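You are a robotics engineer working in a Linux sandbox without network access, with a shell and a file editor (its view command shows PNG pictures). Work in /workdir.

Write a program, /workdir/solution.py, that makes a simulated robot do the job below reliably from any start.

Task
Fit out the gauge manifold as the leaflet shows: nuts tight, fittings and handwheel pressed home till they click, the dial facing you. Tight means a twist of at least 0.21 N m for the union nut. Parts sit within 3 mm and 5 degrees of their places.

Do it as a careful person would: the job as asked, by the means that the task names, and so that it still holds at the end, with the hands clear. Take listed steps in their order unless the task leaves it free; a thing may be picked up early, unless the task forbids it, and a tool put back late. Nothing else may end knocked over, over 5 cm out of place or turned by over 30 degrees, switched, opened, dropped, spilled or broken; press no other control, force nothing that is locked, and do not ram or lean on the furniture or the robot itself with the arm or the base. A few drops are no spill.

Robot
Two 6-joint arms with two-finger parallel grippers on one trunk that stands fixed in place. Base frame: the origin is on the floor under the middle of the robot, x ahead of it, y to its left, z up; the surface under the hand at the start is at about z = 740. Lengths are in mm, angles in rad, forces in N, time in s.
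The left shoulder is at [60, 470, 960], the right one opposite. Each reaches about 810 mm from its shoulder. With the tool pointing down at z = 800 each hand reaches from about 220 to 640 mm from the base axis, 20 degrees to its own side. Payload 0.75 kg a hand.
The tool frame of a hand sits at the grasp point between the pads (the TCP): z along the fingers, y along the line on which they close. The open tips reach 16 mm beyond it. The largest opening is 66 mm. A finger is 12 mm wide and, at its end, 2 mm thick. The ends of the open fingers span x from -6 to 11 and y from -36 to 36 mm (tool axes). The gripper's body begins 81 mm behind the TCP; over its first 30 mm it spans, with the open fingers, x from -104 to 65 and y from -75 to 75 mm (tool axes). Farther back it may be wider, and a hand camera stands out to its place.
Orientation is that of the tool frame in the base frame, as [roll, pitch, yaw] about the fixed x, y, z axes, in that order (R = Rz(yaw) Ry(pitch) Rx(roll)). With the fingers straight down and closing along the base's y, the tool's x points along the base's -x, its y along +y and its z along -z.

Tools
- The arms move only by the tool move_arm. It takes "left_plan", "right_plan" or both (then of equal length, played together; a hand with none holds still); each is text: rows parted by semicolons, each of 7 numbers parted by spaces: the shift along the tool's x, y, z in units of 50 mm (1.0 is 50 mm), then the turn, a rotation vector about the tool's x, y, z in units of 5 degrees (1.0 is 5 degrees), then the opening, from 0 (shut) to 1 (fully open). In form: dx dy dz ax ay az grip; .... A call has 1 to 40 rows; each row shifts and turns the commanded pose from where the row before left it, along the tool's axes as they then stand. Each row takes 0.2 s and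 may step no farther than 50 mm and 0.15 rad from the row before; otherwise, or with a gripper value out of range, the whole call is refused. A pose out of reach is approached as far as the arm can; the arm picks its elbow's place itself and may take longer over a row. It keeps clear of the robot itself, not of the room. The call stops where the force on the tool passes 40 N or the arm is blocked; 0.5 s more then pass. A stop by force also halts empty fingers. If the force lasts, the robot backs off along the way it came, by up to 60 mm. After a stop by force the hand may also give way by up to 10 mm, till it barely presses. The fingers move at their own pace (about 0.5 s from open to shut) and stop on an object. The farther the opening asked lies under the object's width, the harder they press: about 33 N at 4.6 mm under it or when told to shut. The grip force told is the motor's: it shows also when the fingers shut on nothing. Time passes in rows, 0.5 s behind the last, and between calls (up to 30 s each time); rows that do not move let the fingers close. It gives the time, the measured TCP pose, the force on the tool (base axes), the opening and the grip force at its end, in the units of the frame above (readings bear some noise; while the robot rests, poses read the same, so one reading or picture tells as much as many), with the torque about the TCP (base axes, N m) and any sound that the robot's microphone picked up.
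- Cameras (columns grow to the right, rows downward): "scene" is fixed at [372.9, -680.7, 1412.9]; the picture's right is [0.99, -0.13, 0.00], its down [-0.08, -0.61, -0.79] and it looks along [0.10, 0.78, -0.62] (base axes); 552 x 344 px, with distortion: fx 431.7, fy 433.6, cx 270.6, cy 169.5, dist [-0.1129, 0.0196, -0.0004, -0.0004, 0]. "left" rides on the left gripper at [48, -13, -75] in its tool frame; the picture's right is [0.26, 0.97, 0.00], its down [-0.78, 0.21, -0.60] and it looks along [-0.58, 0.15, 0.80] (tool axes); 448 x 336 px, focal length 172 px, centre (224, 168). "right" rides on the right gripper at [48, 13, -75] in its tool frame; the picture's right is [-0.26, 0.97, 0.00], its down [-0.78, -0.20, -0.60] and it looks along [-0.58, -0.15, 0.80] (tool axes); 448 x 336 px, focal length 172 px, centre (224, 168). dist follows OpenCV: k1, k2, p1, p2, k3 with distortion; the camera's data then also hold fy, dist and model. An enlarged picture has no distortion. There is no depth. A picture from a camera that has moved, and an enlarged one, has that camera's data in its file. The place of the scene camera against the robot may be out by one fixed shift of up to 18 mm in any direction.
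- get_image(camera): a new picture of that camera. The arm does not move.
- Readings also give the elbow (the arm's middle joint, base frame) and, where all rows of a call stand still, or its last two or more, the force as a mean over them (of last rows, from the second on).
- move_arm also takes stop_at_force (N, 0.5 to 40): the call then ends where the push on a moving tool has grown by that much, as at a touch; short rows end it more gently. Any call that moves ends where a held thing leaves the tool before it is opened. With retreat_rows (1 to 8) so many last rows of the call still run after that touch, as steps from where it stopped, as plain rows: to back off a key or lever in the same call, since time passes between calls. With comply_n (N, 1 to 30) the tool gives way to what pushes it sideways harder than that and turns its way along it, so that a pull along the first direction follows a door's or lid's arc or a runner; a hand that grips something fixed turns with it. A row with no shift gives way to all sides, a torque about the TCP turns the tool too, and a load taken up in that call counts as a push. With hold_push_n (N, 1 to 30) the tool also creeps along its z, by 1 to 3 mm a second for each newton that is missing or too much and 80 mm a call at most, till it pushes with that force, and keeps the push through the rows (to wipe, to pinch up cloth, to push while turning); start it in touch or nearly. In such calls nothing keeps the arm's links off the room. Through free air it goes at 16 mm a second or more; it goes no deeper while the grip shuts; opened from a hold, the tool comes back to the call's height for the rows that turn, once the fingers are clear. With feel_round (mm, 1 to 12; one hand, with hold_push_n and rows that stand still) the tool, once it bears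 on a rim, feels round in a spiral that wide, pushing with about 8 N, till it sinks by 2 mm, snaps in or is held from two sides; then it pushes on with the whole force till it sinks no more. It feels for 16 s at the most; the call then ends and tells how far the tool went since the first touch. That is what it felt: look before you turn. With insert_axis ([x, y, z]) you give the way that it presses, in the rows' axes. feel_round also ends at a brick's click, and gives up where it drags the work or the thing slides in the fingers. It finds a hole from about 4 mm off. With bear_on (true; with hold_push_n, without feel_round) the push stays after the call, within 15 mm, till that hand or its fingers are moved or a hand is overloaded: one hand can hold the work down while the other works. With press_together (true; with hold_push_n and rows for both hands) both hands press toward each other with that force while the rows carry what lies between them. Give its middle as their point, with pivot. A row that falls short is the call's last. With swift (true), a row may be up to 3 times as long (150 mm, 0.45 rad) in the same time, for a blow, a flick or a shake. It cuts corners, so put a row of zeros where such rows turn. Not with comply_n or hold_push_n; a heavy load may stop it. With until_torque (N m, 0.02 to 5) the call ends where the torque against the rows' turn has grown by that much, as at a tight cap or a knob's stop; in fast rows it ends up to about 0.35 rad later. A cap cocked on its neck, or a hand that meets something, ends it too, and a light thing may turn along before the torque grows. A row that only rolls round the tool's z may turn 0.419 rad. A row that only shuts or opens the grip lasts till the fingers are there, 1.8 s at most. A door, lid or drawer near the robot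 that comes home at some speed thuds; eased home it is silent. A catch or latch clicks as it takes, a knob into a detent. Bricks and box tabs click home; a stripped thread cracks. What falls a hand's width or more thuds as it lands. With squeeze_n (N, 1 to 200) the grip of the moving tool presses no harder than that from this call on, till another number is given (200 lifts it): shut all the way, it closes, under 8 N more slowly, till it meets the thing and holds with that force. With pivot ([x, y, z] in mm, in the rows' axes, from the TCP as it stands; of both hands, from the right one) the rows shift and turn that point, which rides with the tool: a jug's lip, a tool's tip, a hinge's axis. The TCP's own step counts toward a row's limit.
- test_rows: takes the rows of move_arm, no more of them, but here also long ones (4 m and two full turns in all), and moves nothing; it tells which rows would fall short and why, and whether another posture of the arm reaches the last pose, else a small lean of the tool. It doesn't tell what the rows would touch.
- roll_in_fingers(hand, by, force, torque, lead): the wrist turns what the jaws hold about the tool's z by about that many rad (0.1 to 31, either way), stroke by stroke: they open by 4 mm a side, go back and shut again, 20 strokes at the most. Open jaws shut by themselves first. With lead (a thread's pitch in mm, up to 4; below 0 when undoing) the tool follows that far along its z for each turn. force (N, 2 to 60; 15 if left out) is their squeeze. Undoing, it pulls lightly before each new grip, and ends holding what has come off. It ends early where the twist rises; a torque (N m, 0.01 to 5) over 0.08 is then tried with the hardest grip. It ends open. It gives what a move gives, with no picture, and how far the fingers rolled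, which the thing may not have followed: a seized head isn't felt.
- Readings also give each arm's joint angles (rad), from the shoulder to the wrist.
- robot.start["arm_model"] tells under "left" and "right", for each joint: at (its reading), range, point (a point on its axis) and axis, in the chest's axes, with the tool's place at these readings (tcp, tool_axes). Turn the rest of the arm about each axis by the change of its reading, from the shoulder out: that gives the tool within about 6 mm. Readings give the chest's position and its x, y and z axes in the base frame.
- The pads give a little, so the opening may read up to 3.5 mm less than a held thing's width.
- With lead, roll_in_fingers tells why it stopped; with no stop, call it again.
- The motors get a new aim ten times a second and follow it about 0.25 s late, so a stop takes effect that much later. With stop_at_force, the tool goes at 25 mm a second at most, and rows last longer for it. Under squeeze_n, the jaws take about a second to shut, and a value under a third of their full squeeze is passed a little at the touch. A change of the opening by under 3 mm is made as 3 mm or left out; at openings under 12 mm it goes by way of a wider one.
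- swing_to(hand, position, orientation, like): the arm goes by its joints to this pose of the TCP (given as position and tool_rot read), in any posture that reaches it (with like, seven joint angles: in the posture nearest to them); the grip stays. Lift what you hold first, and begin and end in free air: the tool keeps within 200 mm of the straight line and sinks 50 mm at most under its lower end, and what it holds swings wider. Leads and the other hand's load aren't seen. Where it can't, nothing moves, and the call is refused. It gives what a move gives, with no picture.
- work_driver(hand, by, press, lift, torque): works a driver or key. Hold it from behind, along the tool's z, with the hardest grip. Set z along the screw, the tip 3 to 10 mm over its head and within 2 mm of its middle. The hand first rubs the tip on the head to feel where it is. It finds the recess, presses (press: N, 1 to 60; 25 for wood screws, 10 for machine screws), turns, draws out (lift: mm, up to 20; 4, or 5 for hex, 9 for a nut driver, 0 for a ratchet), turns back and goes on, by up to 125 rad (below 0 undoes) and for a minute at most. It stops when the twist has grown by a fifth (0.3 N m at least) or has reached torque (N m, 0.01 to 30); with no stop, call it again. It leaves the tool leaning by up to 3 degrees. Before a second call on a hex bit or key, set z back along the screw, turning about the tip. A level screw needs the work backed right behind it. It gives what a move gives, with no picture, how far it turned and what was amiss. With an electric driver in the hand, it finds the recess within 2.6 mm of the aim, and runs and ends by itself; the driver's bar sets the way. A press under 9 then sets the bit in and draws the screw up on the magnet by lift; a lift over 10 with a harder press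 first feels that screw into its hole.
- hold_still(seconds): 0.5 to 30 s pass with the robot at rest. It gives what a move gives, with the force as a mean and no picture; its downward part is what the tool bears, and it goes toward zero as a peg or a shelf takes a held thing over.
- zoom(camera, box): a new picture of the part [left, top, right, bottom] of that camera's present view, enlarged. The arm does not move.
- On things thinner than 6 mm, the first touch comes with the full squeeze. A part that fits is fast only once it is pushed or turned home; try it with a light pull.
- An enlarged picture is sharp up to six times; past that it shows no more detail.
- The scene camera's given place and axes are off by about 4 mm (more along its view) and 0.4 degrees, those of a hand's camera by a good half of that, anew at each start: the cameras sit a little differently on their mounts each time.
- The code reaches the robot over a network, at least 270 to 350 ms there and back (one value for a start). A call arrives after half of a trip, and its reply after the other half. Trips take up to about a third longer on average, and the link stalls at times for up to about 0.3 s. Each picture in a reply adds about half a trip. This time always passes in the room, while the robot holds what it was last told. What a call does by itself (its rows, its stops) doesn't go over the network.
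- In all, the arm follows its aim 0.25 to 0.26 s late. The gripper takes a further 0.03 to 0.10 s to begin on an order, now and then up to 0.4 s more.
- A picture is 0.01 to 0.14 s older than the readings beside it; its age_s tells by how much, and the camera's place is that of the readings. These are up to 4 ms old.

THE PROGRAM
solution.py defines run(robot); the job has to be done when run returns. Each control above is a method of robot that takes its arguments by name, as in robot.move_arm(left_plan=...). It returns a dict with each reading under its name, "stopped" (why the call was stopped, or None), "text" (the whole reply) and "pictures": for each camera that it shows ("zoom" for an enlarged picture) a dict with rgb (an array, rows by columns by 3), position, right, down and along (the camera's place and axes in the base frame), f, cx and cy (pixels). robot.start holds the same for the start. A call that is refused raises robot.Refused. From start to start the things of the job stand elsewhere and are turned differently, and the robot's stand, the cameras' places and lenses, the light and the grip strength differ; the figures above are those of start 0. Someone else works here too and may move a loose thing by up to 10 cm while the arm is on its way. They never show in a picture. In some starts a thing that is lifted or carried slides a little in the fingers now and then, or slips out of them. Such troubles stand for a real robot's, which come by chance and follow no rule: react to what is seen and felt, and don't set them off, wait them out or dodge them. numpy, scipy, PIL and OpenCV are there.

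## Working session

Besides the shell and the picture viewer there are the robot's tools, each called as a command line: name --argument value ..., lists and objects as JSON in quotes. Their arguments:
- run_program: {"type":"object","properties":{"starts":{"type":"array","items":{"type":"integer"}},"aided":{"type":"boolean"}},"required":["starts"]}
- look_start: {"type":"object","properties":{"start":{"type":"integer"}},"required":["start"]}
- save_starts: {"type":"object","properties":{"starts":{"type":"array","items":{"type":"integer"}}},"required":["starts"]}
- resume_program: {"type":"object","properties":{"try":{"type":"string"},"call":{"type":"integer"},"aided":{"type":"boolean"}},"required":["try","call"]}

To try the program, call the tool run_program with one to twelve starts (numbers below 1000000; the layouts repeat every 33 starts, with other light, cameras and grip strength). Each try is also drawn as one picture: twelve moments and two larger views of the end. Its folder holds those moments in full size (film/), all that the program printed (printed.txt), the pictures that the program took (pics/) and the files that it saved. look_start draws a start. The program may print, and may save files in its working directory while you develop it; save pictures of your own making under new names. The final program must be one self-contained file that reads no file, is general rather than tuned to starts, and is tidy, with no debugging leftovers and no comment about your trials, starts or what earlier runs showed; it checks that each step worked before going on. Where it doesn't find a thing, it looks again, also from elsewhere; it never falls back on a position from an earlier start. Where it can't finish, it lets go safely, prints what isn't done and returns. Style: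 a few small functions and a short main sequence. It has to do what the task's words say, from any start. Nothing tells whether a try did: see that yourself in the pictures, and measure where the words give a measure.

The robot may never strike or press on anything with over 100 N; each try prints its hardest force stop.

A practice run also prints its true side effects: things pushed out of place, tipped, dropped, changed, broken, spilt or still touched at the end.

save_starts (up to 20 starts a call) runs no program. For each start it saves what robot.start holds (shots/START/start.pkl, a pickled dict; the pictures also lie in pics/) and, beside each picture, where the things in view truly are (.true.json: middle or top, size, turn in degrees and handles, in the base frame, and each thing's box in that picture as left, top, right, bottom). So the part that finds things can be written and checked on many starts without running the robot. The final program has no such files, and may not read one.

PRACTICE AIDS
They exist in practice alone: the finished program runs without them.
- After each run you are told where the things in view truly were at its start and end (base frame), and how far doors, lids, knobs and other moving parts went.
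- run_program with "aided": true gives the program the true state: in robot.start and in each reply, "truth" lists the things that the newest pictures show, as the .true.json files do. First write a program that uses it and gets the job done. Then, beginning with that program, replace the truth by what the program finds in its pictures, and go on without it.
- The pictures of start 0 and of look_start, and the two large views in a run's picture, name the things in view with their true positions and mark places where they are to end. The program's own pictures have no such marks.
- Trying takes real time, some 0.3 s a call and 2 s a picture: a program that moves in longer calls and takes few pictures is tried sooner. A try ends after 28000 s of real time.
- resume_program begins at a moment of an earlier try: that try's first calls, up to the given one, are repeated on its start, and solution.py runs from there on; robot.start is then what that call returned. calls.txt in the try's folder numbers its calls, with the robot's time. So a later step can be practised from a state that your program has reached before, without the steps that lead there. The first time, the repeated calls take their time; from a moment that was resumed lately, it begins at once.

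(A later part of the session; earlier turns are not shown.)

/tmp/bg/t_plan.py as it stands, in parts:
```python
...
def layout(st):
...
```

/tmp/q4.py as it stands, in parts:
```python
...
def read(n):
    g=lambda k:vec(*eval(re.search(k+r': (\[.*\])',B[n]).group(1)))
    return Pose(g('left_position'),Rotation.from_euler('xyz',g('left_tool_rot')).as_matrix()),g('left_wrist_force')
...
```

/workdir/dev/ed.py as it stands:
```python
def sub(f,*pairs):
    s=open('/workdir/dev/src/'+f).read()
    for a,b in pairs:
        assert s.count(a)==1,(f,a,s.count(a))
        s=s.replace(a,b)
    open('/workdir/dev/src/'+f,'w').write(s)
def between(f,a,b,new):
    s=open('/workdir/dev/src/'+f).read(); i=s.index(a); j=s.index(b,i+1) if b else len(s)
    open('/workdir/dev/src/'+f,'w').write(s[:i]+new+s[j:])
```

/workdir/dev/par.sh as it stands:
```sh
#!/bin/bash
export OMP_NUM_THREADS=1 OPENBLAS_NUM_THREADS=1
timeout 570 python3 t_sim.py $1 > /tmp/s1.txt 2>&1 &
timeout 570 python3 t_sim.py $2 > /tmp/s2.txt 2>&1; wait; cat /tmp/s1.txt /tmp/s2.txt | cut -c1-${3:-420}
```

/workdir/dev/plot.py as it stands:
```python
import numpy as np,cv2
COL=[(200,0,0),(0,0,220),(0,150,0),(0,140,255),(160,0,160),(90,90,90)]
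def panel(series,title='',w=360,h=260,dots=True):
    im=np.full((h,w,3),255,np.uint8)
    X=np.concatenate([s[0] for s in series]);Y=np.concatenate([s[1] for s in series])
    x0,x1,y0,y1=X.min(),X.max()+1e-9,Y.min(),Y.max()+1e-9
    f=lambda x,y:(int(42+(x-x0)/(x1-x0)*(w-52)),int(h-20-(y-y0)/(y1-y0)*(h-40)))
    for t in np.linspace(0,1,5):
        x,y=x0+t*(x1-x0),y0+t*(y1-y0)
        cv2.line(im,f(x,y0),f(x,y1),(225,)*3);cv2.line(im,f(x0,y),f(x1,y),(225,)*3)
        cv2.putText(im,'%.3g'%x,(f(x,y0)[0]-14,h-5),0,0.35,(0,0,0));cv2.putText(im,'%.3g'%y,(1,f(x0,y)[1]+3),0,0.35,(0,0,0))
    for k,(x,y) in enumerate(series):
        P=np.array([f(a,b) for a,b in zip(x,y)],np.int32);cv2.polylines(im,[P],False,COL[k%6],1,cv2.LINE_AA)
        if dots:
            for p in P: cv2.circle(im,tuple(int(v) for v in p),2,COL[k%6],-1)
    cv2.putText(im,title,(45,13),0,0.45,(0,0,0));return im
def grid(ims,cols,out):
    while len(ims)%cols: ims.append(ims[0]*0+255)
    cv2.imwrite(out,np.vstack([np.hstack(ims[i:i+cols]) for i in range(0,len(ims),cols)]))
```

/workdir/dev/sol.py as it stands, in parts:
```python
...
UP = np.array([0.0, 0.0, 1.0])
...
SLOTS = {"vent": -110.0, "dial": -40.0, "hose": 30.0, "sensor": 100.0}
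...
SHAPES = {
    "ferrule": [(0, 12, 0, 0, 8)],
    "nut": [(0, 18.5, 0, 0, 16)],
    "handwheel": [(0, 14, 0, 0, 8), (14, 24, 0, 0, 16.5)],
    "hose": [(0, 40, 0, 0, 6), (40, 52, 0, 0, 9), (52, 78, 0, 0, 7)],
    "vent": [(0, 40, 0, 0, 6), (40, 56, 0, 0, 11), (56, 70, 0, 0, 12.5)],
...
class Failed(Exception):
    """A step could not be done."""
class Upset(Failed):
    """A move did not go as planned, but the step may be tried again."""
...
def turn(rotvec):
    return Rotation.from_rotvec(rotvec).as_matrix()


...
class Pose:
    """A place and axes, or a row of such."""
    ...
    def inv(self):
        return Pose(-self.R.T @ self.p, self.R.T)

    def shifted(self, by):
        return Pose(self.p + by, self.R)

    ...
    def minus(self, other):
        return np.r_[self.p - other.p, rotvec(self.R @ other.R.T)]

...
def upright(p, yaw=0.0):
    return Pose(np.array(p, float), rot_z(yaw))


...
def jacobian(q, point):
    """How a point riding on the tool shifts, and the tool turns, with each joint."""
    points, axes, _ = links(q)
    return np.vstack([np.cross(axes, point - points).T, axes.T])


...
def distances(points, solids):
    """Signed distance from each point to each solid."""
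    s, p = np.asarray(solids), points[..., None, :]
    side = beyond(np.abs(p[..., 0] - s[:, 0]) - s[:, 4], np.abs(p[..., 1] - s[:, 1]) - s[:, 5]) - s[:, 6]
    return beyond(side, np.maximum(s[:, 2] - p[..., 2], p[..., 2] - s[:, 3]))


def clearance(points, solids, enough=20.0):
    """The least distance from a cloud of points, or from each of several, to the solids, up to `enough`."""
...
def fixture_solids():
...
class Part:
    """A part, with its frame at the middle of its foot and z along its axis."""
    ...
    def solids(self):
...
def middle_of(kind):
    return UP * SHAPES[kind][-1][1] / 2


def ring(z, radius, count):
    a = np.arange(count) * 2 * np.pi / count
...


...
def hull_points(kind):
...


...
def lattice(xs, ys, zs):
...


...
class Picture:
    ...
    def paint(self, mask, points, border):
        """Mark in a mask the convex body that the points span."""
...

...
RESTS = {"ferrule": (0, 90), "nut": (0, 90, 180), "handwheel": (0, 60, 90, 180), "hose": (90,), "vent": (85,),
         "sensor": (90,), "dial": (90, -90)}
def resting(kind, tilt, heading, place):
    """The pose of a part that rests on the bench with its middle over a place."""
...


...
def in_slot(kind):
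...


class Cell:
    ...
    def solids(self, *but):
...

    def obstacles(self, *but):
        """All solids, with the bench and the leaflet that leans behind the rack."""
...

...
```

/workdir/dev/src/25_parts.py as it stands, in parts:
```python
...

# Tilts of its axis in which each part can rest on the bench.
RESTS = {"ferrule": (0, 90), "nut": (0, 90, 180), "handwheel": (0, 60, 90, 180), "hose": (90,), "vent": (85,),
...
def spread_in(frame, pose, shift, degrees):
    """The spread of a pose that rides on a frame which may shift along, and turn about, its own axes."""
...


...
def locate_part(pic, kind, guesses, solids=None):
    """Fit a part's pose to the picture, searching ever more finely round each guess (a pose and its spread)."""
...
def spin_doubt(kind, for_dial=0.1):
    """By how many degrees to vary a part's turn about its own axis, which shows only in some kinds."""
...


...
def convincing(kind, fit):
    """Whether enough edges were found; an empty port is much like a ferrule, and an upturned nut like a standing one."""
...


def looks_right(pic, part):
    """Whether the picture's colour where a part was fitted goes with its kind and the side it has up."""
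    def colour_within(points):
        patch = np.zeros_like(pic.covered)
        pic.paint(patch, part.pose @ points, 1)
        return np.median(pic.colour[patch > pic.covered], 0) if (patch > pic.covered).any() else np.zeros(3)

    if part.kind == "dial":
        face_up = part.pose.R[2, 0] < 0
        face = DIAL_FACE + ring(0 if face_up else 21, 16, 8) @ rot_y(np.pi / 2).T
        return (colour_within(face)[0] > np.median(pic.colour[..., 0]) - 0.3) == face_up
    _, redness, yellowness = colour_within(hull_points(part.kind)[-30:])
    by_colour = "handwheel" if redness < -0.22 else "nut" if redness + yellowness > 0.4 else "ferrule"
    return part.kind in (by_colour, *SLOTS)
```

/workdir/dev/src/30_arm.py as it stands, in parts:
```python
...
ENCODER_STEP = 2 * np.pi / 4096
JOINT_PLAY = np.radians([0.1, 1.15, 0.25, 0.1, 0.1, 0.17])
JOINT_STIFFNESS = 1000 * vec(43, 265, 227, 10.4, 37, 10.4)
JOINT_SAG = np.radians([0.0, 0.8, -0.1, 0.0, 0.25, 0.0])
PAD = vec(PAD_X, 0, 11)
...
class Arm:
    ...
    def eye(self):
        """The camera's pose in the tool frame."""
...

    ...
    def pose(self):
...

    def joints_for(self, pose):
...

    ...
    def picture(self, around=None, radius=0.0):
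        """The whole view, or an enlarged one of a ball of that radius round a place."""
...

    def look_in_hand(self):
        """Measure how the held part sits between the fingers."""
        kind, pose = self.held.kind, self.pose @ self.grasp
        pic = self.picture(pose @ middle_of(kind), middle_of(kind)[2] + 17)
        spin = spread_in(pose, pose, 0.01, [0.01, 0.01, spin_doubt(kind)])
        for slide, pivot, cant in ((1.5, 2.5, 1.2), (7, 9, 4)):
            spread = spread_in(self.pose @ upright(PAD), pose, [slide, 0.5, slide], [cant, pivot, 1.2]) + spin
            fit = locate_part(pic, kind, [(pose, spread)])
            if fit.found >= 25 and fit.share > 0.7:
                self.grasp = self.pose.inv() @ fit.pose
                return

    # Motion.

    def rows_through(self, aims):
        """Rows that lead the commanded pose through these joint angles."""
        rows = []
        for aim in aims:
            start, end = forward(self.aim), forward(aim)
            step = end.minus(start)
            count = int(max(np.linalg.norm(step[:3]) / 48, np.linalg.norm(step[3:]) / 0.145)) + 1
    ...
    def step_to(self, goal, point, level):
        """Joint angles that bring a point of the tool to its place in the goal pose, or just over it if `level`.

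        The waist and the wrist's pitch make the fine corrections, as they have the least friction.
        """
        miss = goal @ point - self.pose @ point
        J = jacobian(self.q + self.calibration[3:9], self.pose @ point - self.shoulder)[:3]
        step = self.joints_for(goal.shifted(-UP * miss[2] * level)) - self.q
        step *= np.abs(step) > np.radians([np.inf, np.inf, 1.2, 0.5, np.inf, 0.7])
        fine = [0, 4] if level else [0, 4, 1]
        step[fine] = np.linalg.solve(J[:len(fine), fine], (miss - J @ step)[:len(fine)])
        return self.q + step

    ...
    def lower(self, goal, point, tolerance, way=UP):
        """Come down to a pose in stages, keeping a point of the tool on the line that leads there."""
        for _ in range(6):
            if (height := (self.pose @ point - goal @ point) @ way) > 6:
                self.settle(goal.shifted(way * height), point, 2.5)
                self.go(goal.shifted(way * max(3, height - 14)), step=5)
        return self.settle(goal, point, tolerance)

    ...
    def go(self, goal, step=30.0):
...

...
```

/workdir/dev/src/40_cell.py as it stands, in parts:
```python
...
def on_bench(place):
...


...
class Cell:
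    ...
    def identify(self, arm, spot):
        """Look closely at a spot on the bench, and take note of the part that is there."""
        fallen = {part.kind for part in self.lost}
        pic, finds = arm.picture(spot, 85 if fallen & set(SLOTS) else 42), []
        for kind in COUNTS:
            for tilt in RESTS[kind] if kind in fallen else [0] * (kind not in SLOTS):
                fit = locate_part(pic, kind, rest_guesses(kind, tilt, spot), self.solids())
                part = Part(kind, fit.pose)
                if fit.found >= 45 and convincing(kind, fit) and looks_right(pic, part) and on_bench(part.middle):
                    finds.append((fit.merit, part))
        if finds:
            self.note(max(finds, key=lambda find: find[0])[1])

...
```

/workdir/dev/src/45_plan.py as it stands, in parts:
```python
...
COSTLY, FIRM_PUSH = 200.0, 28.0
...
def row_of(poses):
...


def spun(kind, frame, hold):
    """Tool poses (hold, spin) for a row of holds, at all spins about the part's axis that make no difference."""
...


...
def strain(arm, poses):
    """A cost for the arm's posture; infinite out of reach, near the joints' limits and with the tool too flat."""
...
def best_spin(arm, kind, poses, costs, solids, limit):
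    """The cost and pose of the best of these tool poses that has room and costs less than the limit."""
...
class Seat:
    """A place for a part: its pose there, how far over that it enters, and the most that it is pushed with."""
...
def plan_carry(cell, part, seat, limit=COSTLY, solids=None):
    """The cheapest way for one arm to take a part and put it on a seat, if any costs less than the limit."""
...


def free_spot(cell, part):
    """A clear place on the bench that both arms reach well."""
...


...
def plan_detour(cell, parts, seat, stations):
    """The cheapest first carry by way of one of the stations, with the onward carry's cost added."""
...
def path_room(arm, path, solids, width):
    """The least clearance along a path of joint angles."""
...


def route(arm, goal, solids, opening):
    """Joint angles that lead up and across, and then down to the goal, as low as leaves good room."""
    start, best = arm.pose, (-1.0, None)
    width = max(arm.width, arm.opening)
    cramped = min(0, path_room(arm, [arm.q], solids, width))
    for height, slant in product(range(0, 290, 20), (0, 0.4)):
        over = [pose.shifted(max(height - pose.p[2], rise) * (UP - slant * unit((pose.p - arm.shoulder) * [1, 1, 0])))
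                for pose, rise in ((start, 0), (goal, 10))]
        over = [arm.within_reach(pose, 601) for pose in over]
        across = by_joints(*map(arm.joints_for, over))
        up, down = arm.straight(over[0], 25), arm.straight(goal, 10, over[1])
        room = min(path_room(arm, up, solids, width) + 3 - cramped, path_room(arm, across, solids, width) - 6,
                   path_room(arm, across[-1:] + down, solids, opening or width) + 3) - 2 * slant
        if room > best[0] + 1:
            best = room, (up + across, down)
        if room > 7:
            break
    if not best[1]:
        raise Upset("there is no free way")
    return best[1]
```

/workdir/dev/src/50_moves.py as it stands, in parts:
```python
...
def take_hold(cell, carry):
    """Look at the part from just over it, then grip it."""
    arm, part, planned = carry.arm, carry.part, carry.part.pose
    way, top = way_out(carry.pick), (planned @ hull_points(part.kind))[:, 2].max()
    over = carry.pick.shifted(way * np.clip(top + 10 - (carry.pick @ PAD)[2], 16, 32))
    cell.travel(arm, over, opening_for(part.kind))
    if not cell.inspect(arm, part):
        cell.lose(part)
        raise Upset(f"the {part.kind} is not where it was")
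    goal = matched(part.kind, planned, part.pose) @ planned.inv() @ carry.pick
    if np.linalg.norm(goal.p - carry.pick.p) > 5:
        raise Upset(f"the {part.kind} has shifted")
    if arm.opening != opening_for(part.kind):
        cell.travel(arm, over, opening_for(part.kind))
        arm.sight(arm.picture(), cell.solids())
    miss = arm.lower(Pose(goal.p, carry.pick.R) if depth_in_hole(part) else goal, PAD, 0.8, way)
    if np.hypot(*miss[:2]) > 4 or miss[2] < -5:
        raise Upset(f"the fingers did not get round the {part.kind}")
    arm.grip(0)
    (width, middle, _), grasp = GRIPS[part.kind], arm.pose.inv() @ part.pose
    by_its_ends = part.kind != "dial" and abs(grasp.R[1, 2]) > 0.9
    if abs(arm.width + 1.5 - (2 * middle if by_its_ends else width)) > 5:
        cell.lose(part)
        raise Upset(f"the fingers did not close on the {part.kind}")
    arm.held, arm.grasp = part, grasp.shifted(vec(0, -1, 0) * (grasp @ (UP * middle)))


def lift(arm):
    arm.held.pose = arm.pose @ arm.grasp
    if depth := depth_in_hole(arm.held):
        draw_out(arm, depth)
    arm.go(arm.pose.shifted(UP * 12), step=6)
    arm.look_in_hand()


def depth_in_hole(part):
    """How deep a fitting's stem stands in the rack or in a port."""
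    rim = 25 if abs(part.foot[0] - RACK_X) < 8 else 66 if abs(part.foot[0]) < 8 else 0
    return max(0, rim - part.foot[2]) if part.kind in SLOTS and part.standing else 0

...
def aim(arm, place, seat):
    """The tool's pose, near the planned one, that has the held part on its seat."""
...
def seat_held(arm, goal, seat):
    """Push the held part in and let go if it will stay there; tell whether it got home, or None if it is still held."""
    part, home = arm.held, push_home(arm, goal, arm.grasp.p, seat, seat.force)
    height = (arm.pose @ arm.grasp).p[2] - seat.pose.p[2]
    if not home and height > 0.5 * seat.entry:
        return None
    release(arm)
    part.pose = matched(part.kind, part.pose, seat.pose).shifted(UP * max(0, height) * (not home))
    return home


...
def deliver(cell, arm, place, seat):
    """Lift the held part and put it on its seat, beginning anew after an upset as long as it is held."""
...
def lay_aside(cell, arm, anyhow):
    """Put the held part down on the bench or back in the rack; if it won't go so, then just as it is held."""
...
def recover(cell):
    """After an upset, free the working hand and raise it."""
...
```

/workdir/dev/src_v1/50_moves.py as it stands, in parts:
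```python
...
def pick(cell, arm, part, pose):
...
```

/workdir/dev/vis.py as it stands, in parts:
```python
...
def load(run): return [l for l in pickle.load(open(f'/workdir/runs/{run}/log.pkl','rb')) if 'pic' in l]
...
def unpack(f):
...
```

```bash
cd /workdir/dev; cat > t_col.py <<'E'
from vis import *
import glob,re,collections
res=collections.defaultdict(list)
for run in sorted(glob.glob('/workdir/runs/03[56]*')):
    for l in open(run+'/log.txt'):
        w=l.split()
        if len(w)>5 and w[1]=='look' and w[5]=='True' and (w[2] not in('ferrule','nut') or int(w[0][1:])%3==0) and w[2]!='dial':
            d=unpack(run+'/looks/%04d_look_%s.pkl'%(int(w[0][1:]),w[2])); pic=d['pic']
            z0,z1,_,_,r=max(SHAPES[w[2]],key=lambda s:s[-1])
            patch=np.zeros_like(pic.covered); pic.paint(patch,d['fit']@np.r_[ring(z0,r,10),ring(z1,r,10)],1)
            if (patch>pic.covered).any(): res[w[2]].append(np.r_[np.median(pic.colour[patch>pic.covered],0),float(w[4][1:])])
for k,v in res.items():
    v=np.array(v); print(k,len(v),'red',np.percentile(v[:,1],[0,5,50,95,100]),'yel',np.percentile(v[:,2],[0,5,50,95,100]),'share',np.percentile(v[:,3],[0,5,50]))
E
python3 t_col.py; grep -h "spot.* \(vent\|hose\|sensor\|dial\) n.*s0\.[6-9]" ../runs/03*/log.txt | cut -c1-110
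```

```text
ferrule 81 red [-0.06 -0.04  0.01  0.07  0.1 ] yel [-0.03 -0.01  0.05  0.09  0.12] share [0.75 0.81 0.9 ]
nut 101 red [0.17 0.19 0.25 0.3  0.34] yel [0.42 0.55 0.63 0.66 0.68] share [0.76 0.81 0.9 ]
hose 57 red [0.13 0.17 0.22 0.28 0.31] yel [0.5  0.54 0.62 0.68 0.71] share [0.73 0.76 0.82]
vent 57 red [0.57 0.62 0.76 0.85 0.92] yel [-0.02  0.    0.07  0.1   0.11] share [0.73 0.79 0.9 ]
sensor 64 red [-0.32 -0.29 -0.24 -0.14 -0.11] yel [-0.47 -0.46 -0.4  -0.32 -0.29] share [0.76 0.84 0.92]
handwheel 48 red [-0.62 -0.59 -0.5  -0.41 -0.38] yel [0.27 0.31 0.38 0.44 0.45] share [0.72 0.73 0.8 ]
#855 spot [53.4,-79.0] vent n116 s0.87 [60.0,-112.2,5.0] tilt 84 missing []
#1390 spot [68.4,52.8] vent n68 s0.65 [11.4,56.5,6.4] tilt 87 missing []
#1423 spot [59.2,241.5] vent n107 s0.63 [84.3,264.3,14.6] tilt 95 missing ['vent']
#1446 spot [28.2,-152.1] vent n63 s0.64 [17.2,-165.6,-6.4] tilt 78 missing []
#971 spot [61.5,-89.0] vent n53 s0.65 [88.7,-101.7,9.8] tilt 84 missing []
#990 spot [-55.8,-54.5] vent n55 s0.62 [-13.7,8.3,6.5] tilt 85 missing []
#1139 spot [60.0,-72.6] vent n42 s0.79 [59.5,-76.2,12.8] tilt 92 missing ['vent']
```

```bash
cd /workdir/dev; cp -r src src_036; cat > /tmp/e1.py <<'E'
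from ed import *
sub('25_parts.py',
('''# Tilts of its axis''','''# The colour of each part's widest slice, as logarithms of red over green and of green over blue.
TINTS = {"ferrule": (0, 0.05), "nut": (0.25, 0.6), "hose": (0.25, 0.6), "vent": (0.75, 0.05), "sensor": (-0.25, -0.4),
         "handwheel": (-0.5, 0.35)}

# Tilts of its axis'''),
('''    _, redness, yellowness = colour_within(hull_points(part.kind)[-30:])
    by_colour = "handwheel" if redness < -0.22 else "nut" if redness + yellowness > 0.4 else "ferrule"
    return part.kind in (by_colour, *SLOTS)
''','''    z0, z1, _, _, radius = max(SHAPES[part.kind], key=lambda piece: piece[-1])
    tint = colour_within(np.vstack([ring(z0, radius, 10), ring(z1, radius, 10)]))[1:]
    return np.linalg.norm(tint - TINTS[part.kind]) < 0.33
'''))
sub('30_arm.py',
('JOINT_PLAY = np.radians([0.1, 1.15, 0.25, 0.1, 0.1, 0.17])','JOINT_PLAY = np.radians([0.1, 1.15, 0.25, 0.1, 0.1, 0.17])'),
('JOINT_SAG = np.radians([0.0, 0.8, -0.1, 0.0, 0.25, 0.0])','JOINT_SAG = np.radians([0.0, 1.55, 0.3, 0.0, 0.15, 0.0])'),
('''        miss = goal @ point - self.pose @ point
        J = jacobian(self.q + self.calibration[3:9], self.pose @ point - self.shoulder)[:3]
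        step = self.joints_for(goal.shifted(-UP * miss[2] * level)) - self.q
        step *= np.abs(step) > np.radians([np.inf, np.inf, 1.2, 0.5, np.inf, 0.7])
        fine = [0, 4] if level else [0, 4, 1]
''','''        goal = goal.shifted(UP * (self.pose @ point - goal @ point) * level)
        miss = goal @ point - self.pose @ point
        J = jacobian(self.q + self.calibration[3:9], self.pose @ point - self.shoulder)[:3]
        step = self.joints_for(goal) - self.q
        step *= np.abs(step) > np.radians([np.inf, np.inf, 1.2, 0.5, np.inf, 0.7])
        fine = [0, 4] if level and not step[2] else [0, 4, 1]
'''),
('''on the line that leads there."""
        for _ in range(6):
''','''on the line that leads there."""
        if (depth := (goal @ point - self.pose @ point) @ way) > 0:
            self.go(self.pose.shifted(way * (depth + 6)), step=5)
        for _ in range(6):
'''))
between('30_arm.py','    def look_in_hand(self):','    # Motion.','''    def look_in_hand(self):
        """Measure how the held part sits between the fingers; tell whether it was made out."""
        kind, pad = self.held.kind, self.pose @ upright(PAD)
        pic = self.picture(self.pose @ self.grasp @ middle_of(kind), middle_of(kind)[2] + 17)
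        far_turns = np.radians(lattice([-15, 0, 15], np.arange(-45, 46, 15), [0]))
        for slide, pivot, cant, turns in ((1.5, 2.5, 1.2, [0 * UP]), (7, 9, 4, [0 * UP]), (4, 6, 6, far_turns)):
            poses = [pad @ Pose(np.zeros(3), turn(by)) @ self.grasp.shifted(-PAD) for by in turns]
            guesses = [(pose, spread_in(pad, pose, [slide, 0.5 + cant / 4, slide], [cant, pivot, cant / 2 + 0.6])
                        + spread_in(pose, pose, 0.01, [0.01, 0.01, spin_doubt(kind)])) for pose in poses]
            fit = locate_part(pic, kind, guesses)
            if fit.found >= 25 and fit.share > (0.7 if slide < 2 else 0.63):
                self.grasp = self.pose.inv() @ fit.pose
                return True
        return False

''')
sub('40_cell.py',
('''                if fit.found >= 45 and convincing(kind, fit) and looks_right(pic, part) and on_bench(part.middle):
''','''                if (fit.found >= 45 and convincing(kind, fit) and looks_right(pic, part) and on_bench(part.middle)
                        and clearance(part.pose @ hull_points(kind), fixture_solids()) > -3):
'''))
sub('45_plan.py',
('''path_room(arm, across, solids, width) - 6,''','''0.6 * (path_room(arm, across, solids, width) - 6),'''))
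sub('50_moves.py',
('''    miss = arm.lower(Pose(goal.p, carry.pick.R) if depth_in_hole(part) else goal, PAD, 0.8, way)
''','''    goal = Pose(goal.p, carry.pick.R) if depth_in_hole(part) else goal
    miss = arm.lower(goal, PAD, 0.8, way)
    if miss[2] > 1.8:
        miss = arm.lower(goal, PAD, 0.8, way)
'''),
('if not home and height > 0.5 * seat.entry:','if not home and height > 0.62 * seat.entry:'),
('''        arm.look_in_hand()
        goal = aim(arm, place, seat).shifted(nudge)
        arm.lower(goal.shifted(UP * (seat.entry + 2)), arm.grasp.p, 0.5 if seat.entry else 3)
        if (home := seat_held(arm, goal, seat)) is not None:
            return home
        arm.go(goal.shifted(UP * (seat.entry + 10)), step=4)
''','''        seen = arm.look_in_hand()
        goal = aim(arm, place, seat).shifted(nudge)
        if seat.entry and not seen or np.linalg.norm(goal.minus(arm.pose)[3:]) > 0.2:
            raise Upset(f"the {arm.held.kind} has turned in the fingers")
        miss = arm.lower(goal.shifted(UP * (seat.entry + 2)), arm.grasp.p, 0.5 if seat.entry else 3) * [1, 1, 0]
        if (np.linalg.norm(miss) < 2.2 or not seat.entry) and (home := seat_held(arm, goal, seat)) is not None:
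            return home
        arm.go(goal.shifted(UP * (seat.entry + 10) - miss), step=4)
'''))
E
PYTHONPATH=. python3 /tmp/e1.py && python3 build.py && cat > t_inhand.py <<'E'
from vis import *
import glob,time,ck
for x in '035_start33:611 036_start69:1334 036_start70:211 036_start74:592 036_start76:590 036_start77:579 036_start82:204 036_start85:240 035_start35:897 035_start40:981 036_start85:1013'.split():
    run,n=x.split(':'); d=unpack(glob.glob(f'/workdir/runs/{run}/looks/{int(n):04d}_hand*.pkl')[0])
    name=[l.split()[6] for l in open(f'/workdir/runs/{run}/log.txt') if ' CARRY ' in l and int(l.split()[0][1:])<int(n)][-1]
    a=next(a for a in ck.load(run,7).arms if a.name==name)
    tool=d['pic'].pose@a.eye.inv(); a.q=a.joints_for(tool); a.picture=lambda *k:d['pic']; a.held=Part(d['kind'],tool); a.grasp=g=tool.inv()@d['guesses'][0][0]
    fits=[]; lp=sol.locate_part
    def spy(*k): f=lp(*k); fits.append('%d/%.2f'%(f.found,f.share)); return f
    sol.locate_part=spy; t=time.time(); r=a.look_in_hand(); sol.locate_part=lp
    print(x,d['kind'],r,fits,a.grasp.minus(g)[:3],np.degrees(a.grasp.minus(g)[3:]),'%.1fs'%(time.time()-t))
E
python3 t_inhand.py
```

```text
035_start33:611 nut False ['60/0.40', '60/0.40', '60/0.40'] [0. 0. 0.] [0. 0. 0.] 3.4s
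036_start69:1334 vent True ['26/0.24', '55/0.45', '84/0.82'] [ 12.5 -23.9 -17.8] [28.2 17.3 -7.9] 2.7s
036_start70:211 ferrule False ['30/0.39', '31/0.42', '26/0.46'] [0. 0. 0.] [0. 0. 0.] 1.6s
036_start74:592 nut False ['49/0.32', '60/0.36', '54/0.36'] [0. 0. 0.] [0. 0. 0.] 3.4s
036_start76:590 nut False ['66/0.48', '79/0.53', '63/0.49'] [0. 0. 0.] [0. 0. 0.] 3.5s
036_start77:579 nut True ['78/0.51', '46/0.50', '127/0.80'] [  7.7   0.1 -14.6] [-0.2 57.3  0.3] 3.2s
036_start82:204 ferrule False ['20/0.26', '21/0.28', '26/0.43'] [0. 0. 0.] [0. 0. 0.] 1.6s
036_start85:240 ferrule False ['45/0.53', '55/0.57', '47/0.56'] [0. 0. 0.] [0. 0. 0.] 1.8s
035_start35:897 dial True ['45/0.66', '51/0.72'] [-0.9  0.3  3.6] [-0.1  1.1  0.4] 0.8s
035_start40:981 handwheel True ['78/0.76'] [-0.1 -0.1 -0.1] [ 0.3 -0.2  0.4] 0.7s
036_start85:1013 handwheel True ['74/0.66', '74/0.65'] [0.1 0.1 0.6] [-0.2  0.  -0.6] 1.4s
```

```bash
cd /workdir/dev; cat > /tmp/e1.py <<'E'
from ed import *
sub('50_moves.py',
('''    height = (arm.pose @ arm.grasp).p[2] - seat.pose.p[2]
    if not home and height > 0.62 * seat.entry:
''','''    *drift, height = arm.pose @ arm.grasp.p - goal @ arm.grasp.p
    if np.hypot(*drift) > 7 or not home and height > 0.62 * seat.entry:
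'''))
E
PYTHONPATH=. python3 /tmp/e1.py && python3 build.py && cat > t_inhand2.py <<'E'
from vis import *
import glob,time,ck,random
random.seed(1); F=random.sample(glob.glob('/workdir/runs/036*/looks/*_hand*.pkl'),110); out=[]
for f in F:
    run,n=f.split('/')[3],int(f.split('/')[-1][:4]); d=unpack(f)
    name=[l.split()[6] for l in open(f'/workdir/runs/{run}/log.txt') if ' CARRY ' in l and int(l.split()[0][1:])<int(n)][-1]
    a=next(a for a in ck.load(run,7).arms if a.name==name)
    tool=d['pic'].pose@a.eye.inv(); a.q=a.joints_for(tool); a.picture=lambda *k:d['pic']; a.held=Part(d['kind'],tool); a.grasp=g=tool.inv()@d['guesses'][0][0]
    r=a.look_in_hand(); e=a.grasp.minus(tool.inv()@d['fit']); out.append(np.linalg.norm(e[:3]))
    if not r or out[-1]>0.6: print(run,n,d['kind'],r,e[:3],np.degrees(e[3:]))
print(np.percentile(out,[50,90,99]))
E
python3 t_inhand2.py; ./par.sh 0-9 10-19 | tail -24
```

```text
0 FAIL [460   0] 14 86s !the ferrule has turned in the fingersx42 | !fitting the ferrule did not succeed | [('ven', 110, -110), ('dia', 110, -40), ('hos', 110, 30), ('sen', 110, 100), ('fer', -110, 40), ('fer', -55, 8), ('fer', 162, 145), ('fer', -150, 0), ('nut', -142, -62), ('nut', 112, -219), ('nut', 37, -20), ('nut', -193, 81), ('han', -164, -142)]
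1 FAIL [410 150] 14 26s !the ferrule has turned in the fingersx42 | !fitting the ferrule did not succeed | [('ven', 110, -110), ('dia', 110, -40), ('hos', 110, 30), ('sen', 110, 100), ('fer', 224, -36), ('fer', 33, -66), ('fer', -150, -110), ('nut', -54, -11), ('nut', -128, -174), ('nut', -9, -216), ('nut', 59, -209), ('han', -98, 147), ('fer', 188, -152)]
2 FAIL [460 -50] 14 46s !the ferrule has turned in the fingersx42 | !fitting the ferrule did not succeed | [('ven', 110, -110), ('dia', 110, -40), ('hos', 110, 30), ('sen', 110, 100), ('fer', 62, 43), ('fer', -42, -13), ('fer', -134, -11), ('fer', -150, 50), ('nut', 38, -49), ('nut', 24, 193), ('nut', -58, 161), ('nut', 208, -50), ('han', -144, 120)]
3 FAIL [460 100] 14 27s !the ferrule has turned in the fingersx42 | !fitting the ferrule did not succeed | [('ven', 110, -110), ('dia', 110, -40), ('hos', 110, 30), ('sen', 110, 100), ('fer', 224, 76), ('fer', -30, -35), ('fer', -150, -60), ('fer', -80, -80), ('nut', -90, 153), ('nut', -161, -238), ('nut', -156, 79), ('nut', 57, -201), ('han', -135, -120)]
4 FAIL [460  50] 14 24s !the ferrule has turned in the fingersx42 | !fitting the ferrule did not succeed | [('ven', 110, -110), ('dia', 110, -40), ('hos', 110, 30), ('sen', 110, 100), ('fer', -120, -70), ('fer', -110, 0), ('fer', -90, -165), ('nut', -154, 91), ('nut', 34, 175), ('nut', 175, 64), ('nut', -167, -25), ('han', -44, -9), ('fer', -150, -120)]
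5 FAIL [460   0] 14 36s !the ferrule has turned in the fingersx42 | !fitting the ferrule did not succeed | [('ven', 110, -110), ('dia', 110, -40), ('hos', 110, 30), ('sen', 110, 100), ('fer', -80, 0), ('fer', 66, 28), ('fer', 29, 127), ('fer', -150, 60), ('nut', -185, -151), ('nut', -101, -276), ('nut', -10, -264), ('nut', -142, -4), ('han', -37, 212)]
6 FAIL [ 460 -100] 14 46s !the ferrule has turned in the fingersx42 | !fitting the ferrule did not succeed | [('ven', 110, -110), ('dia', 110, -40), ('hos', 110, 30), ('sen', 110, 100), ('fer', 45, 142), ('fer', -150, 100), ('fer', -29, 24), ('fer', -56, -62), ('nut', -164, 197), ('nut', 189, -86), ('nut', 97, -227), ('nut', -62, -201), ('han', -150, -30)]
7 FAIL [460 100] 14 20s !the ferrule has turned in the fingersx42 | !fitting the ferrule did not succeed | [('ven', 110, -110), ('dia', 110, -40), ('hos', 110, 30), ('sen', 110, 100), ('fer', -90, -100), ('fer', -150, -40), ('fer', -150, -100), ('fer', -150, -160), ('nut', -54, -34), ('nut', 55, -221), ('nut', -48, -243), ('nut', -94, 102), ('han', -168, -271)]
8 FAIL [510  50] 2 2s !the ferrule has turned in the fingersx6 | !there is no place to put the ferrule downx2 | [('ven', 110, -110), ('dia', 110, -40), ('hos', 110, 30), ('sen', 110, 100), ('fer', 0, 120), ('fer', -33, -52), ('fer', -94, -2), ('fer', -150, -50), ('nut', 37, -162), ('nut', -200, 208), ('nut', -153, -257), ('nut', -88, -82), ('han', -108, 148)]
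9 FAIL [460   0] 14 16s !the ferrule has turned in the fingersx42 | !fitting the ferrule did not succeed | [('ven', 110, -110), ('dia', 110, -40), ('hos', 110, 30), ('sen', 110, 100), ('fer', -150, 80), ('fer', -131, -39), ('fer', -140, 20), ('fer', -90, 0), ('nut', 178, -156), ('nut', -114, -213), ('nut', 182, 44), ('nut', 116, -193), ('han', -163, -130)]
10 FAIL [460   0] 14 64s !the ferrule has turned in the fingersx42 | !fitting the ferrule did not succeed | [('ven', 110, -110), ('dia', 110, -40), ('hos', 110, 30), ('sen', 110, 100), ('fer', -150, 0), ('fer', -80, 0), ('fer', -93, -175), ('nut', -107, -57), ('nut', 42, -14), ('nut', -132, 172), ('nut', -128, -129), ('han', -162, -215), ('fer', -152, -69)]
11 FAIL [460  50] 4 4s !the ferrule has turned in the fingersx12 | !there is no place to put the ferrule downx2 | [('ven', 110, -110), ('dia', 110, -40), ('hos', 110, 30), ('sen', 110, 100), ('fer', 0, 120), ('fer', -138, -105), ('fer', -150, 40), ('fer', -80, -70), ('nut', -126, -21), ('nut', -42, 29), ('nut', 169, 136), ('nut', 42, -57), ('han', 33, -214)]
12 FAIL [510   0] 4 9s !the ferrule has turned in the fingersx12 | !there is no place to put the ferrule downx2 | [('ven', 110, -110), ('dia', 110, -40), ('hos', 110, 30), ('sen', 110, 100), ('fer', 0, 120), ('fer', -130, -50), ('fer', 42, 156), ('fer', -150, 0), ('nut', -91, -178), ('nut', -185, -101), ('nut', -73, 3), ('nut', -123, 87), ('han', 130, 185)]
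13 FAIL [460   0] 14 141s !the ferrule has turned in the fingersx42 | !fitting the ferrule did not succeed | [('ven', 110, -110), ('dia', 110, -40), ('hos', 110, 30), ('sen', 110, 100), ('fer', -90, 60), ('fer', -150, -60), ('fer', -150, 120), ('fer', -150, 60), ('nut', 44, 29), ('nut', -113, -238), ('nut', -157, -5), ('nut', -84, -3), ('han', -112, -104)]
14 FAIL [460   0] 1 1s !the ferrule has turned in the fingersx3 | !there is no place to put the ferrule downx2 | [('ven', 110, -110), ('dia', 110, -40), ('hos', 110, 30), ('sen', 110, 100), ('fer', -135, 112), ('fer', 30, 215), ('fer', -162, -135), ('fer', 0, 120), ('nut', -113, 57), ('nut', 172, 127), ('nut', -70, -20), ('nut', -121, -215), ('han', -156, -20)]
15 FAIL [460 -50] 14 20s !the ferrule has turned in the fingersx42 | !fitting the ferrule did not succeed | [('ven', 110, -110), ('dia', 110, -40), ('hos', 110, 30), ('sen', 110, 100), ('fer', -100, 70), ('fer', -150, 50), ('fer', 50, -56), ('fer', 55, 2), ('nut', -71, 12), ('nut', -52, -61), ('nut', -139, -131), ('nut', -182, -211), ('han', -143, -60)]
16 FAIL [460 100] 14 18s !the ferrule has turned in the fingersx42 | !fitting the ferrule did not succeed | [('ven', 110, -110), ('dia', 110, -40), ('hos', 110, 30), ('sen', 110, 100), ('fer', -150, -90), ('fer', -100, -60), ('fer', 45, -74), ('fer', -150, -30), ('nut', -93, -123), ('nut', 179, 42), ('nut', -46, -266), ('nut', -99, 60), ('han', -144, -180)]
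17 FAIL [460 -50] 14 33s !the ferrule has turned in the fingersx42 | !fitting the ferrule did not succeed | [('ven', 110, -110), ('dia', 110, -40), ('hos', 110, 30), ('sen', 110, 100), ('fer', -145, -67), ('fer', -150, 50), ('fer', -186, -137), ('fer', -53, 11), ('nut', 79, -262), ('nut', 79, 190), ('nut', -145, 157), ('nut', 41, -4), ('han', -86, 101)]
18 FAIL [ 460 -100] 14 30s !the ferrule has turned in the fingersx42 | !fitting the ferrule did not succeed | [('ven', 110, -110), ('dia', 110, -40), ('hos', 110, 30), ('sen', 110, 100), ('fer', -150, 100), ('fer', -150, 40), ('fer', -90, 100), ('fer', 51, -69), ('nut', -98, -11), ('nut', -121, 175), ('nut', -44, -29), ('nut', 67, -212), ('han', -157, -109)]
19 FAIL [410 100] 14 21s !the ferrule has turned in the fingersx42 | !fitting the ferrule did not succeed | [('ven', 110, -110), ('dia', 110, -40), ('hos', 110, 30), ('sen', 110, 100), ('fer', -185, 102), ('fer', 29, -161), ('fer', -90, -130), ('nut', 170, -80), ('nut', -121, -73), ('nut', -22, -216), ('nut', -129, -192), ('han', 49, 117), ('fer', -150, -130)]Traceback (most recent call last):
  File "/workdir/dev/t_inhand2.py", line 6, in <module>
    name=[l.split()[6] for l in open(f'/workdir/runs/{run}/log.txt') if ' CARRY ' in l and int(l.split()[0][1:])<int(n)][-1]
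         ~~~~~~~~~~~~~~~~~~~~~~~~~~~~~~~~~~~~~~~~~~~~~~~~~~~~~~~~~~~~~~~~~~~~~~~~~~~~~~~~~~~~~~~~~~~~~~~~~~~~~~~~~~~~~~~^^^^
IndexError: list index out of range
```

```bash
cd /workdir/dev; cat t_sim.py par.sh
```

```text
"""Kinematic dry run of the whole program (no physics, no vision): t_sim.py layout... ; layout>=100 = random mix; >=10000 also drops."""
from t_plan import *
import sol,collections
Fake.Refused=type("Refused",(Exception,),{})
POOL=None
def pool():
    global POOL
    if POOL is None:
        POOL=[layout(i) for i in range(20)]; POOL=[(M,[(p.kind,p.foot) for p in c.parts[4:]]) for c,M in POOL]
    return POOL
def make(st):
    rng=np.random.default_rng(st)
    if st<100:
        c,M=layout(st)
    else:
        c,_=layout(0); M=pool()[rng.integers(20)][0]; c.parts=c.parts[:4]
        for a in c.arms: a.place_in(upright(M))
    while c.missing():
        kind=c.missing()[0]; M0,ps=pool()[rng.integers(20)]; f=ps[rng.integers(len(ps))][1]+np.r_[rng.normal(size=2)*12,0]
        r=SHAPES[kind][-1][-1]
        if distances(f+8*UP,c.solids()).min()>r+3 and distances(f+8*UP,c.solids()[len(fixture_solids()):]).min()>r+14 and 225<f[0]+M[0]<690 and f[0]<226 and -400<f[1]<226 and np.hypot(*(f+M)[:2])<720: c.parts.append(Part(kind,upright(f)))
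    for a in c.arms:
        a.calibration[3:9]=np.radians(rng.normal(size=6)*[1,.6,.6,2,1.2,2]); a.q=a.joints_for(c.parked(a))
    c.active=c.arms[1]; return c,M,rng
OUT=[]; G={}
def drive(a,path,push=None,**k):
    Q=np.array(path); G['calls']+=1
    if len(Q):
        if Q[:,1].max()>1.2: OUT.append('LEAN%.2f'%Q[:,1].max())
        f,b=hand_points(round(a.width),a.side); d=clearance(forward(Q).shifted(SHOULDERS[a.name])@np.vstack([f,b]),[solid(-325,0,0,835,500,1000)]).min()
        if d<3: OUT.append('STAND%.0f'%d)
        if Q[:,4].min()<0.12: OUT.append('PITCH%.2f'%Q[:,4].min())
        if np.abs(Q[:,[3,5]]).max()>3.0: OUT.append('ROLL')
        if np.abs(np.diff(np.vstack([a.q,Q]),axis=0)).max()>0.6: OUT.append('JUMP%.1f'%np.abs(np.diff(np.vstack([a.q,Q]),axis=0)).max())
        a.q=Q[-1]
    if a.held and G['drop'] and len(Q)>8 and G['rng'].random()<G['drop']:
        a.width=0; raise Upset('slip')
Arm.drive=drive
def grip(a,o):
    a.opening=a.width=o
    if o==0:
        p=min(G['c'].parts,key=lambda p:np.linalg.norm(p.pose@(UP*GRIPS[p.kind][1])-a.pose@PAD)+99*(p.fitted and p.kind!='nut')); a.width=GRIPS[p.kind][0]-1.5
        if p.kind!="dial" and abs(p.pose.R[:,2]@a.pose.R[:,1])>.9: a.width=2*GRIPS[p.kind][1]-1.5; OUT.append("ENDS")
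Arm.reset_aim=lambda a:None; Arm.grip=grip; Arm.look_in_hand=lambda a:None; Arm.sight=lambda *a:None
def picture(a,*r):
    p=Picture(a.robot.start['pictures'][a.name],a.pose@a.eye) if not hasattr(a,'_p') else a._p; a._p=p; p.pose=a.pose@a.eye; return p
Arm.picture=picture
def look_at(c,a,p):
    return (~hidden((a.pose@a.eye).p,p.pose@hull_points(p.kind),c.solids(p,*[x for x in c.parts if np.linalg.norm(x.foot-p.foot)<12]))).mean()>0.3 or a.opening==66
Cell.look_at=look_at
def search(c):
    rng=G['rng']
    for p in c.lost:
        for k in range(999):
            n=Part(p.kind,resting(p.kind,rng.choice(RESTS[p.kind]),rng.uniform(0,360),p.middle+np.r_[rng.normal(size=2)*(15+k/5),0]))
            if distances(n.pose@hull_points(p.kind),c.solids()).min()>1 and n.middle[0]<200: break
        c.parts.append(n); OUT.append('drop %s%s t%.0f'%(p.kind,n.middle[:2].round(),np.degrees(np.arccos(n.pose.R[2,2]))))
    c.lost=[]
Cell.search=search
def push_home(a,goal,point,seat,limit):
    a.go(goal); return not seat.clicks or limit>=32 or G['rng'].random()<.3
sol.push_home=push_home
def turn_stroke(a,nut,span,tw):
    start=a.pose; a.drive([a.joints_for(start.swung(nut.foot,-np.radians(d))) for d in np.linspace(0,span,20)]); tw+=[.5]; nut.foot[2]=TIGHT_NUT_Z; return span
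sol.turn_stroke=turn_stroke
_i=Failed.__init__
def fi(s,*a): _i(s,*a); a[0]=='slip' or OUT.append('!'+a[0])
Failed.__init__=fi
_co=sol.carry_out
def co(c,k):
    G['n']+=1; S=c.obstacles(k.part); r=room_for(k.arm,row_of([k.pick,k.place]),opening_for(k.part.kind),S)
    if G['loud'] or abs(k.pick.R[2,1])>.1 and k.part.standing or r[0]<1.5 or r[1]<1 or k.arm.stretch(k.pick)>588 or k.arm.stretch(k.place)>580 or -k.pick.R[2,2]<.55 or k.part.kind in SLOTS and not k.seat.clicks:
        OUT.append('%s%s %s c%.0f t%.0f/%.0f r%.1f/%.1f s%.0f/%.0f%s'%(k.part.kind[:3],k.part.middle[:2].round().astype(int).tolist(),k.arm.name[0],np.degrees(np.arcsin(k.pick.R[2,1])),*np.degrees(np.arccos([-k.pick.R[2,2],-k.place.R[2,2]])),*r,k.arm.stretch(k.pick),k.arm.stretch(k.place),'' if k.seat.entry else '>st'))
    return _co(c,k)
sol.carry_out=co
def sim(st,loud=False):
    c,M,rng=make(st); OUT.clear(); G.update(c=c,rng=rng,n=0,calls=0,drop=.15*(st>=10000),loud=loud); t0=time.time(); res='ok'
    try:
        for step in STEPS: do_step(c,*step)
    except Failed as e: res='FAIL'; OUT.append(str([(p.kind[:3],*p.middle[:2].round().astype(int).tolist()) for p in c.parts if not p.fitted]))
    withdraw(c); o=[k+('x%d'%n if n>1 else '') for k,n in collections.Counter(OUT).items()]
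    print(st,res,M[:2].astype(int),G['n'],'%.0fs'%(time.time()-t0),' | '.join(o),flush=True); return c
if __name__=='__main__':
    for a in sys.argv[1:]:
        lo,hi=(list(map(int,a.split('-')))*2)[:2]
        for st in range(lo,hi+1): sim(st)
#!/bin/bash
export OMP_NUM_THREADS=1 OPENBLAS_NUM_THREADS=1
timeout 570 python3 t_sim.py $1 > /tmp/s1.txt 2>&1 &
timeout 570 python3 t_sim.py $2 > /tmp/s2.txt 2>&1; wait; cat /tmp/s1.txt /tmp/s2.txt | cut -c1-${3:-420}
```

```bash
cd /workdir/dev; cat > /tmp/e1.py <<'E'
from ed import *
between('45_plan.py','def free_spot(','def plan_detour(','''def free_spots(cell, part, count=1):
    """Clear places on the bench, well apart; first come those before the manifold that both arms reach well."""
    spots = lattice(np.arange(-150, 41, 10), np.arange(-280, 220, 10), [0])
    room = distances(spots + 5 * UP, cell.solids(part)).min(1) - middle_of(part.kind)[2]
    far = np.max([np.linalg.norm((spots - arm.shoulder)[:, :2], axis=1) for arm in cell.arms], 0)
    cost = far.clip(540) - 8 * room.clip(None, 40) + 1000 * ((spots[:, 0] > -80) | (abs(spots[:, 1] + 35) > 210))
    cost += 2000 * (room < 15)
    for _ in range(count):
        yield (best := spots[cost.argmin()])
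        cost[np.linalg.norm(spots - best, axis=1) < 70] = np.inf


def way_stations(cell, part, count=1):
    """For each of a part's rests, upright first, the seats where it can be put down to be taken anew."""
    spots = list(free_spots(cell, part, count))
    for tilt in RESTS[part.kind]:
        yield [Seat(resting(part.kind, tilt, heading, spot))
               for spot in spots for heading in range(0, 360, 30 if tilt % 180 else 360)]


def plan_removal(cell, part, *gone):
    """The cheapest way to take a part and hold it over a free spot, as if some other parts were gone."""
    aloft = Seat(Pose(next(free_spots(cell, part)) + 60 * UP, part.pose.R))
    return plan_carry(cell, part, aloft, solids=cell.obstacles(part, *gone))


''')
between('50_moves.py','def lay_aside(','def recover(','''def lay_aside(cell, arm, anyhow):
    """Put the held part down on the bench or back in the rack; if it won't go so, then just as it is held."""
    part, hold, R = arm.held, row_of([arm.grasp.inv()]), (arm.pose @ arm.grasp).R
    seats = [] if anyhow else [seat for stations in way_stations(cell, part, 12) for seat in stations]
    if part.kind in SLOTS and not anyhow:
        seats.append(Seat(in_slot(part.kind), 21, 5))
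    lowest = (hull_points(part.kind) @ R[2]).min()
    seats += [Seat(Pose(spot - R @ middle_of(part.kind) * [1, 1, 0] - UP * lowest, R))
              for spot in free_spots(cell, part, 12)]
    for seat in seats:
        poses = spun(part.kind, seat.pose, hold)[0]
        _, place = best_spin(arm, part.kind, poses, strain(arm, poses), cell.obstacles(), COSTLY)
        if place and clearance(seat.pose @ hull_points(part.kind), cell.solids()) > (3 if seat.entry == 0 else -99):
            return deliver(cell, arm, place, seat)
    raise Failed(f"there is no place to put the {part.kind} down")


''')
E
PYTHONPATH=. python3 /tmp/e1.py; grep -n "free_spot(" src/* t_sim.py t_plan.py; python3 - <<'E'
s=open('/workdir/dev/t_sim.py').read()
s=s.replace("Arm.look_in_hand=lambda a:None","Arm.look_in_hand=lambda a:G['rng'].random()>=G['blind']")
s=s.replace("drop=.15*(st>=10000),","drop=.15*(10000<=st<20000),blind=.6*(st>=20000),")
s=s.replace("    if st<100:\n        c,M=layout(st)","    if st%20000<100:\n        c,M=layout(st%20000)")
open('/workdir/dev/t_sim.py','w').write(s)
E
python3 build.py; ./par.sh 0-9 10-19 250
```

```text
0 ok [460   0] 20 47s nut[37, -20] r c0 t16/16 r1.8/10.7 s590/507 | dia[110, -40] r c37 t44/44 r6.1/16.2 s529/572
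1 ok [410 150] 15 15s fer[224, -36] l c-11 t40/40 r0.5/2.1 s544/533>st
2 ok [460 -50] 29 33s fer[62, 43] r c0 t22/22 r0.7/1.3 s578/451 | dia[110, -40] r c-0 t36/54 r20.0/1.8 s542/539>st
3 ok [460 100] 16 10s dia[110, -40] l c-14 t28/28 r20.0/20.0 s563/384
4 ok [460  50] 15 28s sen[110, 100] l c0 t66/24 r7.1/9.9 s530/438>st | dia[110, -40] l c-20 t32/32 r16.4/20.0 s581/398
5 ok [460   0] 19 13s dia[110, -40] r c37 t44/44 r6.1/16.2 s529/572
6 ok [ 460 -100] 16 15s fer[45, 142] l c0 t10/10 r2.7/6.5 s592/499>st | dia[110, -40] r c15 t24/24 r20.0/20.0 s528/559
7 ok [460 100] 16 9s dia[110, -40] l c-14 t28/28 r20.0/20.0 s563/384
8 ok [510  50] 15 11s dia[110, -40] l c-37 t44/44 r8.6/16.2 s587/411
9 ok [460   0] 16 16s sen[110, 100] l c0 t66/24 r7.1/9.9 s528/438>st | dia[110, -40] r c37 t44/44 r6.1/16.2 s529/572
10 ok [460   0] 19 38s nut[42, -14] r c0 t20/20 r2.3/9.1 s589/492 | dia[110, -40] r c37 t44/44 r6.1/16.2 s529/572
11 ok [460  50] 17 70s nut[42, -57] r c8 t18/18 r3.4/5.8 s580/473>st | dia[110, -40] l c-20 t32/32 r16.4/20.0 s581/398
12 ok [510   0] 20 12s dia[110, -40] r c52 t56/56 r5.3/5.8 s554/573
13 ok [460   0] 19 15s dia[110, -40] r c37 t44/44 r6.1/16.2 s529/572
14 ok [460   0] 20 9s dia[110, -40] r c37 t44/44 r6.1/16.2 s529/572
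15 ok [460 -50] 14 9s dia[110, -40] r c23 t32/32 r18.6/20.0 s531/569
16 ok [460 100] 19 20s nut[179, 42] l c8 t20/20 r1.8/7.5 s592/535>st | dia[110, -40] l c-14 t28/28 r20.0/20.0 s563/384
17 ok [460 -50] 18 14s dia[110, -40] r c23 t32/32 r18.6/20.0 s531/569
18 ok [ 460 -100] 18 10s dia[110, -40] r c17 t24/24 r20.0/20.0 s530/556 | dia[0, 120] l c-14 t20/20 r20.0/20.0 s540/540
19 ok [410 100] 19 33s ven[110, -110] r c0 t42/43 r20.0/7.0 s511/500>st | dia[110, -40] l c-10 t16/16 r20.0/20.0 s564/386
```

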